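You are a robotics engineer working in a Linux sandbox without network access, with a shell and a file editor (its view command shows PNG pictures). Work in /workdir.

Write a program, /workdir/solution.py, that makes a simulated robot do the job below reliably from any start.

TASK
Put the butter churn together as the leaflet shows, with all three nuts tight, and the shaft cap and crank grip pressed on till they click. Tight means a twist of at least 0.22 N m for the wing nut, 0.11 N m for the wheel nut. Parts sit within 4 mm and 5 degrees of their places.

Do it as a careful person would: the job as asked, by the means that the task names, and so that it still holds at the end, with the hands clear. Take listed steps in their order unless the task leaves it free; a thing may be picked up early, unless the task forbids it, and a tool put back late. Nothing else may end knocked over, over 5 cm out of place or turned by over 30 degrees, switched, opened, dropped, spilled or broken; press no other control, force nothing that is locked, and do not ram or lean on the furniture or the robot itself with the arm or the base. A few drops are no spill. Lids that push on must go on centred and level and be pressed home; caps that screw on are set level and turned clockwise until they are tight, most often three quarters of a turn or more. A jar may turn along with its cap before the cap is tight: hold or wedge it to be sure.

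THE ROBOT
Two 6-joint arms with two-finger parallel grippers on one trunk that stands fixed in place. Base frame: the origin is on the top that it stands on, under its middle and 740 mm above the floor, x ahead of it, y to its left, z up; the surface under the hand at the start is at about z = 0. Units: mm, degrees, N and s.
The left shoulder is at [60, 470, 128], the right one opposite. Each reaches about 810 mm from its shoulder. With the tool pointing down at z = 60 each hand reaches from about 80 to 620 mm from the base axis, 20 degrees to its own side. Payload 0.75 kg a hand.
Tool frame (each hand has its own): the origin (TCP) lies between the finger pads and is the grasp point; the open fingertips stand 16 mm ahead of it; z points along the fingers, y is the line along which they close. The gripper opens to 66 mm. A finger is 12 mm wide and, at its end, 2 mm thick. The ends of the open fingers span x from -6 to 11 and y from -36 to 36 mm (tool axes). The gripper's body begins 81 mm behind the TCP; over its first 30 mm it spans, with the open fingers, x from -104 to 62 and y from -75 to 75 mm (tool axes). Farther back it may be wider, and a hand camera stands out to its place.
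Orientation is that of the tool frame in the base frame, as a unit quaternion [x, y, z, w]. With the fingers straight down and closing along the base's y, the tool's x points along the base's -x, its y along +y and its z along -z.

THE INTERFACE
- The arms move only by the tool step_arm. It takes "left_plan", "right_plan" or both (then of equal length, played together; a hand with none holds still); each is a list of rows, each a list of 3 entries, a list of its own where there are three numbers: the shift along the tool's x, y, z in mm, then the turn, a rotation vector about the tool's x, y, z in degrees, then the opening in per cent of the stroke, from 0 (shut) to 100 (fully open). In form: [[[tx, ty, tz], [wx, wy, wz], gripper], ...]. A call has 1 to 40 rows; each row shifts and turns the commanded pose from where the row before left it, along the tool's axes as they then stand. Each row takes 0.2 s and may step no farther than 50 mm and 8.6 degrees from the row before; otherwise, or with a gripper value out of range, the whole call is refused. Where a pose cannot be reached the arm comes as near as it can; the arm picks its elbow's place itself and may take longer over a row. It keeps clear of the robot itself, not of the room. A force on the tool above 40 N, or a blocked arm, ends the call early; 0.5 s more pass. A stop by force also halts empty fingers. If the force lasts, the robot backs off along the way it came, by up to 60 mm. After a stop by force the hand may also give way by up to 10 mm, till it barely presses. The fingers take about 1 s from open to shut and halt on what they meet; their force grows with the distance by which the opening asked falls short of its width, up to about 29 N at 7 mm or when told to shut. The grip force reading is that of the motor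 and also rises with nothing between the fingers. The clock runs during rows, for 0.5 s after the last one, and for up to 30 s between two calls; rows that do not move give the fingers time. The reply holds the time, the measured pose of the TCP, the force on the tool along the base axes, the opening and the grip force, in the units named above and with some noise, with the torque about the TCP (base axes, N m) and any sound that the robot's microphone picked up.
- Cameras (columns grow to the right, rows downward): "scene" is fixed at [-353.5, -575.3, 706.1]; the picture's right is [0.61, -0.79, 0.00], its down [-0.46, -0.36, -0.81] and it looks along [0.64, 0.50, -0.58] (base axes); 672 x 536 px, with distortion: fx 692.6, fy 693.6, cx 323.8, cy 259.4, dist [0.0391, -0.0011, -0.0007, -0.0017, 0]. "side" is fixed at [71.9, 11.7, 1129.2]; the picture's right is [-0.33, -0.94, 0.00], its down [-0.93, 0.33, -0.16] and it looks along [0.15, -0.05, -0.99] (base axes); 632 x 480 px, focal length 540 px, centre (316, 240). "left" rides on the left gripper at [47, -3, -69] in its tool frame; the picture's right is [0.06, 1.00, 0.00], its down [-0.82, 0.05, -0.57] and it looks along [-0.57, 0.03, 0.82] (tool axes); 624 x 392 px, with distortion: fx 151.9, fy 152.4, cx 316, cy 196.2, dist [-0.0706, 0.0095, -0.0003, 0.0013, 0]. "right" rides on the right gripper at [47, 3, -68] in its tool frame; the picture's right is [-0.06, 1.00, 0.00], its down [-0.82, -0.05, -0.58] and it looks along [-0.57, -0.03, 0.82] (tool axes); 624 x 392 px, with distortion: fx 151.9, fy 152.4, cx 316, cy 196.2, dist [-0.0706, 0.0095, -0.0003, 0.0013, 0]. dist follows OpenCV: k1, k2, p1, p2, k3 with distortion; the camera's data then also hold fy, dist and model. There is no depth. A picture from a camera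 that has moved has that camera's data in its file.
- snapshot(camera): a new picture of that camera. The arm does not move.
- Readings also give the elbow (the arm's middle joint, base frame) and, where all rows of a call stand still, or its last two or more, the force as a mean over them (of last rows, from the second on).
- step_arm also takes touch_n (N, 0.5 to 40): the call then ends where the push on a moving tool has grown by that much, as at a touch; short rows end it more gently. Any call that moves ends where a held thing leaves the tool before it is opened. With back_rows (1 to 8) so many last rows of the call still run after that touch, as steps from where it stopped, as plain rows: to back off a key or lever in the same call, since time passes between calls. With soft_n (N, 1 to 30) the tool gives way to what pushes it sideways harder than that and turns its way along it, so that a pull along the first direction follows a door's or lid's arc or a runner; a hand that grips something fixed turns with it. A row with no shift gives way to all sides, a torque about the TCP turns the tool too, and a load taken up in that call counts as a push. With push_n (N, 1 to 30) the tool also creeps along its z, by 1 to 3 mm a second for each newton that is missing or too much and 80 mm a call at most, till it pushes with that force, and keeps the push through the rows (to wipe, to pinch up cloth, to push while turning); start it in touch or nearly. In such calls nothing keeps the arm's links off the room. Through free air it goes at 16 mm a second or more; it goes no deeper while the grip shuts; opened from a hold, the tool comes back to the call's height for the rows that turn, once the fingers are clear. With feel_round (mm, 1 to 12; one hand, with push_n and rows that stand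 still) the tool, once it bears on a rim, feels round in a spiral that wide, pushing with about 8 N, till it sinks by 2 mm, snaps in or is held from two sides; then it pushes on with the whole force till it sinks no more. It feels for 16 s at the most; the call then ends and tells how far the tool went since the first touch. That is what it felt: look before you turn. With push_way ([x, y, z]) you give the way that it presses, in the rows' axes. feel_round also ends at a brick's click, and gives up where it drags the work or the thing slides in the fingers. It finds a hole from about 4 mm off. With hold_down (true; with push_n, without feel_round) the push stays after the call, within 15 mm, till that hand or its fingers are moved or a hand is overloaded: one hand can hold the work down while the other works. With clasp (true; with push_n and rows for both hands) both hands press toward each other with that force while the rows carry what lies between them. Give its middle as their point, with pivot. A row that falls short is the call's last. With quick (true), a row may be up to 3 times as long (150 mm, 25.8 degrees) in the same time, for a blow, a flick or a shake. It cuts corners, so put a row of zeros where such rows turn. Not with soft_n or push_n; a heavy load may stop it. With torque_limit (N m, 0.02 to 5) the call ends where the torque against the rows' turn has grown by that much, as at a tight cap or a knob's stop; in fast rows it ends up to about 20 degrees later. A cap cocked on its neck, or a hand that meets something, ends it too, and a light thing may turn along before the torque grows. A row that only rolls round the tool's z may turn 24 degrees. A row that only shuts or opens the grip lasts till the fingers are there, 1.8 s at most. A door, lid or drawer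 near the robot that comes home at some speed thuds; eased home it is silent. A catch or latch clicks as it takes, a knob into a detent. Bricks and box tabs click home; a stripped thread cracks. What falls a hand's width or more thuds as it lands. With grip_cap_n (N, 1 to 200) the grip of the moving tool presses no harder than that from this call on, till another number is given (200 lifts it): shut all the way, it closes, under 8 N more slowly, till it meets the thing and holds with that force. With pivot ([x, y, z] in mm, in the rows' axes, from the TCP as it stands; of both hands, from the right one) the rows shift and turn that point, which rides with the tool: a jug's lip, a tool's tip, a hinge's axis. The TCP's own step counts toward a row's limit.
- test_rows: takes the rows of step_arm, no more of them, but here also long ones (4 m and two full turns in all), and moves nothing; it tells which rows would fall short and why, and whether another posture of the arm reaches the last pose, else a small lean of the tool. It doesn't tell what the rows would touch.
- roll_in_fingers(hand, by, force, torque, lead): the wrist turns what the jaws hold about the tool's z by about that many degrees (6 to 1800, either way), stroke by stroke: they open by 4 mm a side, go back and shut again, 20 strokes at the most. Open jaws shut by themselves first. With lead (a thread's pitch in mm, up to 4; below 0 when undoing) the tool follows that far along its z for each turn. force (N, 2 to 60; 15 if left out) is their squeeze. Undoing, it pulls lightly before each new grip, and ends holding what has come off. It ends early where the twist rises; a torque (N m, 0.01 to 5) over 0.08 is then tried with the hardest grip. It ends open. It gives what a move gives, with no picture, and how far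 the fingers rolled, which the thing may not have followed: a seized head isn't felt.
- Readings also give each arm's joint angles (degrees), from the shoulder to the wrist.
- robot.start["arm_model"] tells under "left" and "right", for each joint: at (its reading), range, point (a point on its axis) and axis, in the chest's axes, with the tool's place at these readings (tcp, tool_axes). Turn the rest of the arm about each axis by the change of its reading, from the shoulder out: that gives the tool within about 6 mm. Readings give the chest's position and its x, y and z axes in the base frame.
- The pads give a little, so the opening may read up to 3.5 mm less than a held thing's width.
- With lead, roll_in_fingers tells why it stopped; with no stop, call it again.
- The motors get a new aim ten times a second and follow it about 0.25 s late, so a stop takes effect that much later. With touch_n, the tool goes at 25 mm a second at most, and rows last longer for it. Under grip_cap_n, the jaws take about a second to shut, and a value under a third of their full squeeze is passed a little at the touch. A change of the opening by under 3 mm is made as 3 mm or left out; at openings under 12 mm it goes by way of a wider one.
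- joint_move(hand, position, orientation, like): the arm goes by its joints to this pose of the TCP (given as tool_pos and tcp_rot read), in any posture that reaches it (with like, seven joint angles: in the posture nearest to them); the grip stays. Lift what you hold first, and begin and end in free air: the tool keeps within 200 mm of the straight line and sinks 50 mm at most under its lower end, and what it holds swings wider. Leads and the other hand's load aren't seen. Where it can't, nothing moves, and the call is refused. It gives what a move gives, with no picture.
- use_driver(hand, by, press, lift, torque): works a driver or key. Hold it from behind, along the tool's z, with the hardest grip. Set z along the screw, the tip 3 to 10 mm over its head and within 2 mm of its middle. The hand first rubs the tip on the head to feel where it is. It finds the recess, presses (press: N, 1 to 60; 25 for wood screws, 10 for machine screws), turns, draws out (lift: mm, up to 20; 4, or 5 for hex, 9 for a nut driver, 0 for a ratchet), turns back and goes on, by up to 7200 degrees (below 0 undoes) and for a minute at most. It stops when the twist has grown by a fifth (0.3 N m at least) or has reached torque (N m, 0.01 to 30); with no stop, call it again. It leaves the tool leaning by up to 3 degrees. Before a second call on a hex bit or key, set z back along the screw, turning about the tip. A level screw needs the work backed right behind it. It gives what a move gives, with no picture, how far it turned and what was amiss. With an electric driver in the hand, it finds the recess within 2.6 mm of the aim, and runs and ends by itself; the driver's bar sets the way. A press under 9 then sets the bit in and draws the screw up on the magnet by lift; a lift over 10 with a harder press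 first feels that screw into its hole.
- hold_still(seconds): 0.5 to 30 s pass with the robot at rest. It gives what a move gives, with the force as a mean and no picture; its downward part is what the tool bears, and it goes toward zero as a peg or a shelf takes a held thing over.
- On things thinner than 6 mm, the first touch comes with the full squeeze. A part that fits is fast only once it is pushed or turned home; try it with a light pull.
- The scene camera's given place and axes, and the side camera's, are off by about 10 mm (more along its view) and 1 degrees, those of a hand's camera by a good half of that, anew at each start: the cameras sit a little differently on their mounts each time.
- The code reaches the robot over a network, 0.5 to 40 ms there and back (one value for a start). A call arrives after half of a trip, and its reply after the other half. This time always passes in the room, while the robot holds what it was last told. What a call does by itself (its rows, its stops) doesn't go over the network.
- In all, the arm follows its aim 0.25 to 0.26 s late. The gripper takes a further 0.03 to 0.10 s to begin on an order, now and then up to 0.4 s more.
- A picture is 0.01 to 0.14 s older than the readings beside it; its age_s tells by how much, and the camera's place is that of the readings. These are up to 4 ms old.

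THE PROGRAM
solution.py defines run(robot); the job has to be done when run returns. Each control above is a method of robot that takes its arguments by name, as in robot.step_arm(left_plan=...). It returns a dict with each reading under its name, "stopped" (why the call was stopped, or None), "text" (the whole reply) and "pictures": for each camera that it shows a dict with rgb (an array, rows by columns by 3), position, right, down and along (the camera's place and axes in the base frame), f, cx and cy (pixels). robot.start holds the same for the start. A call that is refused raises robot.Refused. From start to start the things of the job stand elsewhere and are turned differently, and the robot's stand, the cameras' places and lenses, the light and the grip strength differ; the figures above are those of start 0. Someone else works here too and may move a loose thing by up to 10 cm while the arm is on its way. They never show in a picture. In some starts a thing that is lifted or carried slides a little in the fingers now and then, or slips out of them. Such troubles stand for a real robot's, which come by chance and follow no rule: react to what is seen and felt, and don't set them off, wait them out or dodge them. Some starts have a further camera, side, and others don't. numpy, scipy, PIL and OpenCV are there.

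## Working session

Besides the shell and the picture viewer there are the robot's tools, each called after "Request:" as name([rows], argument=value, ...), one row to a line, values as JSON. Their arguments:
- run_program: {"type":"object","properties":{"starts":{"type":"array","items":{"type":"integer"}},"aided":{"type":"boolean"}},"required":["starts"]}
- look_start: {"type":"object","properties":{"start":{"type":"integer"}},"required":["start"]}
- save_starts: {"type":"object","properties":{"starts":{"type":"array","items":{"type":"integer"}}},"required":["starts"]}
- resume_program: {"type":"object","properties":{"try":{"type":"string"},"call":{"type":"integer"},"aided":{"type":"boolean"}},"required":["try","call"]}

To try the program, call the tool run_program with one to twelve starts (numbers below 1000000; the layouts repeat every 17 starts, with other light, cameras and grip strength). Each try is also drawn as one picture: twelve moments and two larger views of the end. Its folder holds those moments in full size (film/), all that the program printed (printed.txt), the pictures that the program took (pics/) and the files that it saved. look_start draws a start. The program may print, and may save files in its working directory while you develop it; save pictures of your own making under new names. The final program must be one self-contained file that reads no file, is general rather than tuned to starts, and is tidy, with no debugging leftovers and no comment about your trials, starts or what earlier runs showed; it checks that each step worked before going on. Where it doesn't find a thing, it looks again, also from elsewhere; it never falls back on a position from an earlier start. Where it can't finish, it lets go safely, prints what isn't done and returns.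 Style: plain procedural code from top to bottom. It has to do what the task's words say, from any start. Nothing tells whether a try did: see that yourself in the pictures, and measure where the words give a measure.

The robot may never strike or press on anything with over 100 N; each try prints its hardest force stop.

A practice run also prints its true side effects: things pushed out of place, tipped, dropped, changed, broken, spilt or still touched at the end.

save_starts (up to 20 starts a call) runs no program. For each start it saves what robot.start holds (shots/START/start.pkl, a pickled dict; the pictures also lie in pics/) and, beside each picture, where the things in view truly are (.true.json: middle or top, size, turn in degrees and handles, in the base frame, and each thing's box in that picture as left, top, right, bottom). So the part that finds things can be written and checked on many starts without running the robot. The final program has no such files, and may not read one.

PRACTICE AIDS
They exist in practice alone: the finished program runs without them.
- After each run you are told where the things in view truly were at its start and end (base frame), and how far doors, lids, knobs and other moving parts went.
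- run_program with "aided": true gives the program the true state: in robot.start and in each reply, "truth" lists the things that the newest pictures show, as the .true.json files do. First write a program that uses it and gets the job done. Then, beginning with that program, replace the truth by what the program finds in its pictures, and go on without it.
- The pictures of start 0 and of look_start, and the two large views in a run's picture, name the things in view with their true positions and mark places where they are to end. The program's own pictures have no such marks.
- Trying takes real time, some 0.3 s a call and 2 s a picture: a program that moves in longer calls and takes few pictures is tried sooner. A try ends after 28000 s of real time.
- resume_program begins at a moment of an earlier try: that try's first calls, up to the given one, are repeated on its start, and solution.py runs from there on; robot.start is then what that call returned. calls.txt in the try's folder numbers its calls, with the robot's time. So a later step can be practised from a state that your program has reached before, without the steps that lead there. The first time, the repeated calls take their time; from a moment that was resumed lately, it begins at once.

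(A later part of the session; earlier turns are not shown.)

```bash
cd /workdir; ls; wc -l src/*.py dev/*.py; cat build.sh
```

```text
build.sh
dev
pics
runs
shots
solution.py
src
start0
tab.py
   213 src/a_core.py
   106 src/b_calib.py
   230 src/c_motion.py
   162 src/d_shapes.py
   140 src/e_fit.py
    93 src/f_hands.py
   250 src/g_handle.py
   114 src/h_seat.py
    97 src/i_screw.py
    96 src/j_survey.py
    11 dev/an1.py
    53 dev/an2.py
     9 dev/an3.py
    22 dev/arm.py
    43 dev/base0.py
    19 dev/cam.py
    47 dev/dims.py
    14 dev/kin.py
    17 dev/leaf.py
    77 dev/log.py
    10 dev/m1.py
    15 dev/m10.py
    24 dev/m11.py
    13 dev/m12.py
    20 dev/m13.py
    19 dev/m14.py
    19 dev/m15.py
    15 dev/m16.py
    27 dev/m17.py
    20 dev/m18.py
    17 dev/m19.py
    18 dev/m2.py
    12 dev/m20.py
    23 dev/m21.py
    18 dev/m3.py
    12 dev/m4.py
    14 dev/m5.py
    16 dev/m6.py
    16 dev/m7.py
    12 dev/m8.py
    18 dev/m9.py
    61 dev/main_close.py
     9 dev/mont.py
    59 dev/off.py
     5 dev/sf.py
   139 dev/sfm.py
    18 dev/t1.py
     4 dev/t10.py
    18 dev/t11.py
    19 dev/t12.py
     7 dev/t13.py
    14 dev/t14.py
     8 dev/t15.py
     8 dev/t16.py
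    14 dev/t17.py
    10 dev/t18.py
    22 dev/t19.py
    12 dev/t2.py
    13 dev/t20.py
    23 dev/t21.py
    24 dev/t22.py
    14 dev/t23.py
    12 dev/t3.py
     9 dev/t4.py
    10 dev/t5.py
    20 dev/t6.py
    10 dev/t7.py
     5 dev/t8.py
     6 dev/t9.py
  2744 total
#!/bin/bash
# ./build.sh            -> final;  ./build.sh dev/main.py [run tag] -> dev build (optionally with an embedded checkpoint)
cd /workdir
if [ -z "$1" ]; then cat src/*.py > solution.py; else
cat src/[a-y]_*.py dev/log.py $1 > solution.py
if [ -n "$2" ]; then python3 - "$2" "$3" >> solution.py <<'P'
import sys,zlib,base64,pickle,glob
f=glob.glob('/workdir/runs/%s*/cp_%s.pkl'%(sys.argv[1],sys.argv[2]))[0]; b=open(f,'rb').read()
print('\nSTATE=%r'%base64.b64encode(zlib.compress(b)))
print('resume',f.split('/')[-2],'call',pickle.loads(b)[0],file=sys.stderr)
P
else echo "STATE=None" >> solution.py; fi; fi
python3 -c "import ast;ast.parse(open('/workdir/solution.py').read())"
```

```bash
cd /workdir; cat src/a_core.py src/b_calib.py
```

```text
"""Assembles the butter churn in the order of its leaflet, with the two hand cameras as the only eyes."""
from types import SimpleNamespace as Record

import cv2
import numpy as np
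from scipy import ndimage
from scipy.optimize import least_squares, linear_sum_assignment
from scipy.spatial.transform import Rotation

HANDS = ("left", "right")
UP = np.array([0.0, 0.0, 1.0])
DEG = np.pi / 180
world = Record()


class Trouble(Exception):
    """A step did not go as it should."""


# ---------------------------------------------------------------- geometry

def rot(vector):
    """Rotation matrix of a rotation vector in degrees."""
    return cv2.Rodrigues(np.array(vector, float) * DEG)[0]


def rot_x(a):
    c, s = np.cos(a * DEG), np.sin(a * DEG)
    return np.array([[1, 0, 0], [0, c, -s], [0, s, c]])


def rot_y(a):
    c, s = np.cos(a * DEG), np.sin(a * DEG)
    return np.array([[c, 0, s], [0, 1, 0], [-s, 0, c]])


def rot_z(a):
    c, s = np.cos(a * DEG), np.sin(a * DEG)
    return np.array([[c, -s, 0], [s, c, 0], [0, 0, 1]])


def rot_vector(matrix):
    return Rotation.from_matrix(matrix).as_rotvec() / DEG


def norm(v):
    return np.linalg.norm(v, axis=-1)


def bearing(v):
    return np.arctan2(v[1], v[0]) / DEG


def wrap(angle, period=360):
    return (angle + period / 2) % period - period / 2


def polar(radius, angle, z=0.0):
    return np.array([radius * np.cos(angle * DEG), radius * np.sin(angle * DEG), z])


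def at_height(p, z):
    return np.array([p[0], p[1], z], float)


def facing(yaw, pitch=0.0):
    """Tool axes with the fingers down, the camera looking toward yaw, and the fingers swung that way by pitch."""
    return rot_z(yaw) @ rot_y(180 - pitch)


# ---------------------------------------------------------------- the arms

UPPER_ARM = np.array([59.55, 0.0, 300.0])
FOREARM, WRIST = 300.0, 199.8
PAD = 3.5  # the middle of the finger pads lies this far along the tool's x
FLANGE = rot_y(90)
JOINT_LOW = np.array([-168, -70, -74, -120, 14, -165])
JOINT_HIGH = np.array([168, 66, 80, 120, 121, 165])


def forward(q):
    """TCP, tool axes and elbow, from the shoulder, at six joint angles."""
    upper = rot_z(q[0]) @ rot_y(q[1])
    fore = upper @ rot_y(q[2])
    tool = fore @ rot_x(q[3]) @ rot_y(q[4]) @ rot_x(q[5]) @ FLANGE
    elbow = upper @ UPPER_ARM
    return elbow + FOREARM * fore[:, 0] + WRIST * tool[:, 2], tool, elbow


def inverse(p, axes):
    """Joint angles for a TCP given from the shoulder; the elbow is straight where it is out of reach."""
    w = p - WRIST * axes[:, 2]
    d, a, bend = norm(w), norm(UPPER_ARM), np.arctan2(UPPER_ARM[0], UPPER_ARM[2]) / DEG
    at_shoulder = np.arccos(np.clip((a * a + d * d - FOREARM ** 2) / (2 * a * d), -1, 1)) / DEG
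    at_elbow = np.arccos(np.clip((a * a + FOREARM ** 2 - d * d) / (2 * a * FOREARM), -1, 1)) / DEG
    q = [bearing(w), np.arctan2(norm(w[:2]), w[2]) / DEG - at_shoulder - bend, 90 - at_elbow + bend]
    m = (rot_z(q[0]) @ rot_y(q[1] + q[2])).T @ axes @ FLANGE.T
    wrist = [np.arctan2(m[1, 0], -m[2, 0]), np.arccos(np.clip(m[0, 0], -1, 1)), np.arctan2(m[0, 1], m[0, 2])]
    return np.r_[q, np.array(wrist) / DEG]


def true_pose(arm, q, errors=None):
    """Where the tool really is. errors: joint zeros, shift and tilt of the shoulder, turn and shift of the camera."""
    e = arm.errors if errors is None else errors
    p, axes, _ = forward(q + e[:6])
    tilt = rot([e[9], e[10], 0])
    return arm.shoulder + e[6:9] + tilt @ p, tilt @ axes


def joints_for(arm, p, axes):
    """The joint readings at which the tool really has this pose."""
    e = arm.errors
    tilt = rot([e[9], e[10], 0])
    return inverse(tilt.T @ (p - arm.shoulder - e[6:9]), tilt.T @ axes) - e[:6]


def take_readings(reply):
    world.reply = reply
    for arm in world.arms:
        arm.read = np.array(reply[arm.name + "_tool_pos"]) - arm.shoulder
        arm.q = inverse(arm.read, Rotation.from_quat(reply[arm.name + "_tcp_rot"]).as_matrix())
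        arm.p, arm.axes = true_pose(arm, arm.q)
        arm.opening = reply[arm.name + "_opening"]
        arm.force = np.array(reply[arm.name + "_contact_force"])


def set_up(robot):
    world.robot, world.arms = robot, []
    start = robot.start
    for name in HANDS:
        shoulder = np.array(start["chest position"]) + start["arm_model"][name]["point"][1]
        world.arms.append(Record(name=name, shoulder=shoulder, errors=np.zeros(17), grip=66.0, held=None,
                                 settled=(np.zeros(6), np.zeros(6))))
    take_readings(start)
    for arm in world.arms:
        arm.aim = arm.q.copy()
        camera, axes = start["pictures"][arm.name], forward(arm.q)[1]
        arm.mount_axes = axes.T @ picture_axes(camera)
        arm.mount = axes.T @ (np.array(camera["position"]) - arm.shoulder - arm.read)


# ---------------------------------------------------------------- cameras

def picture_axes(camera):
    u, _, v = np.linalg.svd(np.array([camera["right"], camera["down"], camera["along"]], float).T)
    return u @ v


def place_camera(view, errors=None):
    """Camera position and axes of a view under its arm's calibration."""
    arm = view.arm
    e = arm.errors if errors is None else errors
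    view.p, view.axes = true_pose(arm, view.q, e)
    view.eye = view.p + view.axes @ (arm.mount + e[14:17])
    view.frame = view.axes @ rot(e[11:14]) @ arm.mount_axes


def make_view(arm, camera):
    axes = picture_axes(camera) @ arm.mount_axes.T
    q = inverse(np.array(camera["position"]) - axes @ arm.mount - arm.shoulder, axes)
    matrix = np.array([[camera["f"], 0, camera["cx"]], [0, camera.get("fy", camera["f"]), camera["cy"]], [0, 0, 1]])
    view = Record(arm=arm, q=q, rgb=camera["rgb"], matrix=matrix, dist=np.array(camera.get("dist", [0] * 5), float),
                  opening=arm.opening)
    place_camera(view)
    return view


def look(arm):
    return make_view(arm, world.robot.snapshot(camera=arm.name)["pictures"][arm.name])


def project(view, points):
    """Pixels of points; those beside or behind the camera come out far off the picture."""
    c = (points - view.eye) @ view.frame
    depth = np.maximum(c[..., 2], 0.28 * norm(c[..., :2]) + 1e-6)
    x, y = c[..., 0] / depth, c[..., 1] / depth
    k1, k2, p1, p2, k3 = view.dist
    r = x * x + y * y
    u = view.matrix[0, 0] * (x * k + 2 * p1 * x * y + p2 * (r + 2 * x * x)) + view.matrix[0, 2]
    v = view.matrix[1, 1] * (y * k + p1 * (r + 2 * y * y) + 2 * p2 * x * y) + view.matrix[1, 2]
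    return np.stack([u, v], -1)


def camera_rays(view, pixels):
    flat = cv2.undistortPointsIter(np.array(pixels, float).reshape(-1, 1, 2), view.matrix, view.dist, None, None,
                                   (cv2.TERM_CRITERIA_COUNT, 40, 0)).reshape(-1, 2)
    return np.c_[flat, np.ones(len(flat))]


def on_level(view, rays, z=0.0):
    """Where rays of the camera meet the level z."""
    d = rays @ view.frame.T
    return view.eye + d * ((z - view.eye[2]) / d[:, 2:])


def sample(image, pixels, outside=0):
    """An image's values at an array of pixels."""
    flat = pixels.reshape(-1, 2).astype(np.float32)
    grid = np.zeros((-(-len(flat) // 512) * 512, 2), np.float32)
    grid[:len(flat)] = flat
    values = cv2.remap(image, grid.reshape(-1, 512, 2), None, cv2.INTER_LINEAR, borderValue=(outside,) * 4)
    return values.reshape(len(grid), -1)[:len(flat)].reshape(pixels.shape[:-1] + image.shape[2:])


def blur(image, sigma):
    return cv2.GaussianBlur(image, (0, 0), sigma)


def masked_blur(image, mask, sigma):
    return blur(image * mask, sigma) / (blur(mask, sigma) + 1e-4)


# ---------------------------------------------------------------- calibration on the grain of the table

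CELL = 2.5
MAP_CORNER = np.array([-420.0, -760.0])
MAP = np.dstack(np.meshgrid(np.arange(MAP_CORNER[0], 800, CELL), np.arange(MAP_CORNER[1], 760, CELL), [0.0],
                            indexing="ij")).astype(np.float32)
ERROR_SPREAD = np.r_[3, 1, 2, 3, 3, 3, 2, 2, 2, 0.3, 0.3, 0.35, 0.35, 0.35, 6, 6, 6]


def map_pixels(points):
    return (points[..., 1::-1] - MAP_CORNER[::-1]) / CELL


def find_table(view):
    """Marks the pixels that show bare table, and measures the table's colour."""
    logs = np.log(blur(view.rgb.astype(np.float32), 1.0) + 4)
    light = logs.mean(2)
    hue = logs - light[..., None]
    slope = np.hypot(cv2.Sobel(light, cv2.CV_32F, 1, 0), cv2.Sobel(light, cv2.CV_32F, 0, 1)) / 8
    spots = MAP[::4, ::4].reshape(-1, 3)
    spots = spots[(norm(spots - view.eye) < 1.5 * view.eye[2] + 60) & (norm(spots - [300, 0, 0]) < 560)]
    pixels = project(view, spots)
    pixels = pixels[sample(slope, pixels, 1) < 0.02]
    if len(pixels) < 20:
        pixels = np.argwhere(slope < 0.02)[::7, ::-1]
    lights, hues = sample(light, pixels), sample(hue, pixels)
    plain = (lights > np.percentile(lights, 85) - 0.7) & (norm(hues) < np.percentile(norm(hues), 25) + 0.15)
    if not plain.any():
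        plain[:] = True
    view.table_light, view.table_hue = np.median(lights[plain]), np.median(hues[plain], 0)
    bare = (abs(light - view.table_light) < 0.6) & (norm(hue - view.table_hue) < 0.06) & (slope < 0.024)
    view.bare = cv2.morphologyEx(bare.astype(np.uint8), cv2.MORPH_OPEN, np.ones((5, 5), np.uint8))


def table_grain(view):
    """The fine pattern of the table as the view shows it, laid out on the map, and where it is known."""
    pixels = project(view, MAP)
    pixels[norm(MAP - view.eye) > 2.2 * view.eye[2]] = -9
    known = cv2.erode(view.bare, np.ones((5, 5), np.uint8)).astype(np.float32)
    known = (sample(known, pixels) > 0.99).astype(np.float32)
    light = sample(np.log(view.rgb.astype(np.float32).mean(2) + 4), pixels)
    grain = masked_blur(light, known, 0.9) - masked_blur(light, known, 4.5)
    return np.clip(grain, -0.04, 0.04) * known, known


def match_grain(first, second, reach, half=12):
    """Pairs of table points, as two views place them, that show the same patch of grain."""
    (a, a_known), (b, b_known) = first, second
    size, edge = 2 * half + 1, half + reach
    shared = cv2.blur(a_known * b_known, (size, size))[edge:-edge:half + 4, edge:-edge:half + 4]
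    pairs = []
    for i, j in np.argwhere(shared > 0.7) * (half + 4) + edge:
        inner, outer = np.s_[i - half:i + half + 1, j - half:j + half + 1], np.s_[i - edge:i + edge + 1, j - edge:j + edge + 1]
        sums = [cv2.matchTemplate(u, v, cv2.TM_CCORR) for u, v in (
            (b[outer], a[inner]), (b[outer] ** 2, a_known[inner]), (b_known[outer], a[inner] ** 2))]
        score = sums[0] / np.sqrt(np.maximum(sums[1], 2e-3) * np.maximum(sums[2], 2e-3))
        u, v = np.unravel_index(score.argmax(), score.shape)
        if score[u, v] > 0.55 and 0 < u < 2 * reach and 0 < v < 2 * reach:
            pairs.append([[i, j], [i + u - reach + peak_offset(score[u - 1:u + 2, v]),
                                   j + v - reach + peak_offset(score[u, v - 1:v + 2])]])
    pairs = np.array(pairs, float).reshape(-1, 2, 2) * CELL + MAP_CORNER
    return np.concatenate([pairs, np.zeros((len(pairs), 2, 1))], 2)


def peak_offset(three):
    return 0.5 * (three[0] - three[2]) / np.minimum(three[0] + three[2] - 2 * three[1], -1e-9)


def calibrate(views, rounds):
    """Finds both arms' errors from the table patches that several views share; gives the median misfit in mm."""
    for reach, partners in rounds:
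        grains = [table_grain(view) for view in views]
        coarse = np.array([known[::6, ::6].ravel() for _, known in grains])
        overlap = coarse @ coarse.T
        couples = set()
        for i, view in enumerate(views):
            own = [j for j in np.argsort(-overlap[i]) if j != i and views[j].arm is view.arm]
            other = [j for j in np.argsort(-overlap[i]) if views[j].arm is not view.arm]
            couples |= {(min(i, j), max(i, j)) for j in own[:2 * partners:2] + other[:partners // 2]}
        links = []
        for i, j in sorted(couples):
            pairs = match_grain(grains[i], grains[j], reach)
            if len(pairs) > 3:
                links.append([(views[k], camera_rays(views[k], project(views[k], pairs[:, n])))
                              for n, k in enumerate((i, j))])
        if len(links) < len(views) / 2:
            raise Trouble("the table shows too little grain to calibrate on")

        def misfit(x):
            for view in views:
                place_camera(view, x[:17] if view.arm is world.arms[0] else x[17:])
            gaps = [on_level(*one) - on_level(*two) for one, two in links]
            return np.concatenate(gaps)[:, :2]

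        spread = np.tile(ERROR_SPREAD, 2)
        x = np.concatenate([arm.errors for arm in world.arms])
        for scale in (reach, reach / 2, reach / 4, reach / 4):
            weight = 1 / np.sqrt(1 + (norm(misfit(x))[:, None] / scale) ** 2) / 2
            x = least_squares(lambda y: np.r_[(weight * misfit(y)).ravel(), y / spread], x, max_nfev=3).x
        gap = np.median(norm(misfit(x)))
        for arm, errors in zip(world.arms, (x[:17], x[17:])):
            arm.errors = errors
    take_readings(world.reply)
    return gap
```

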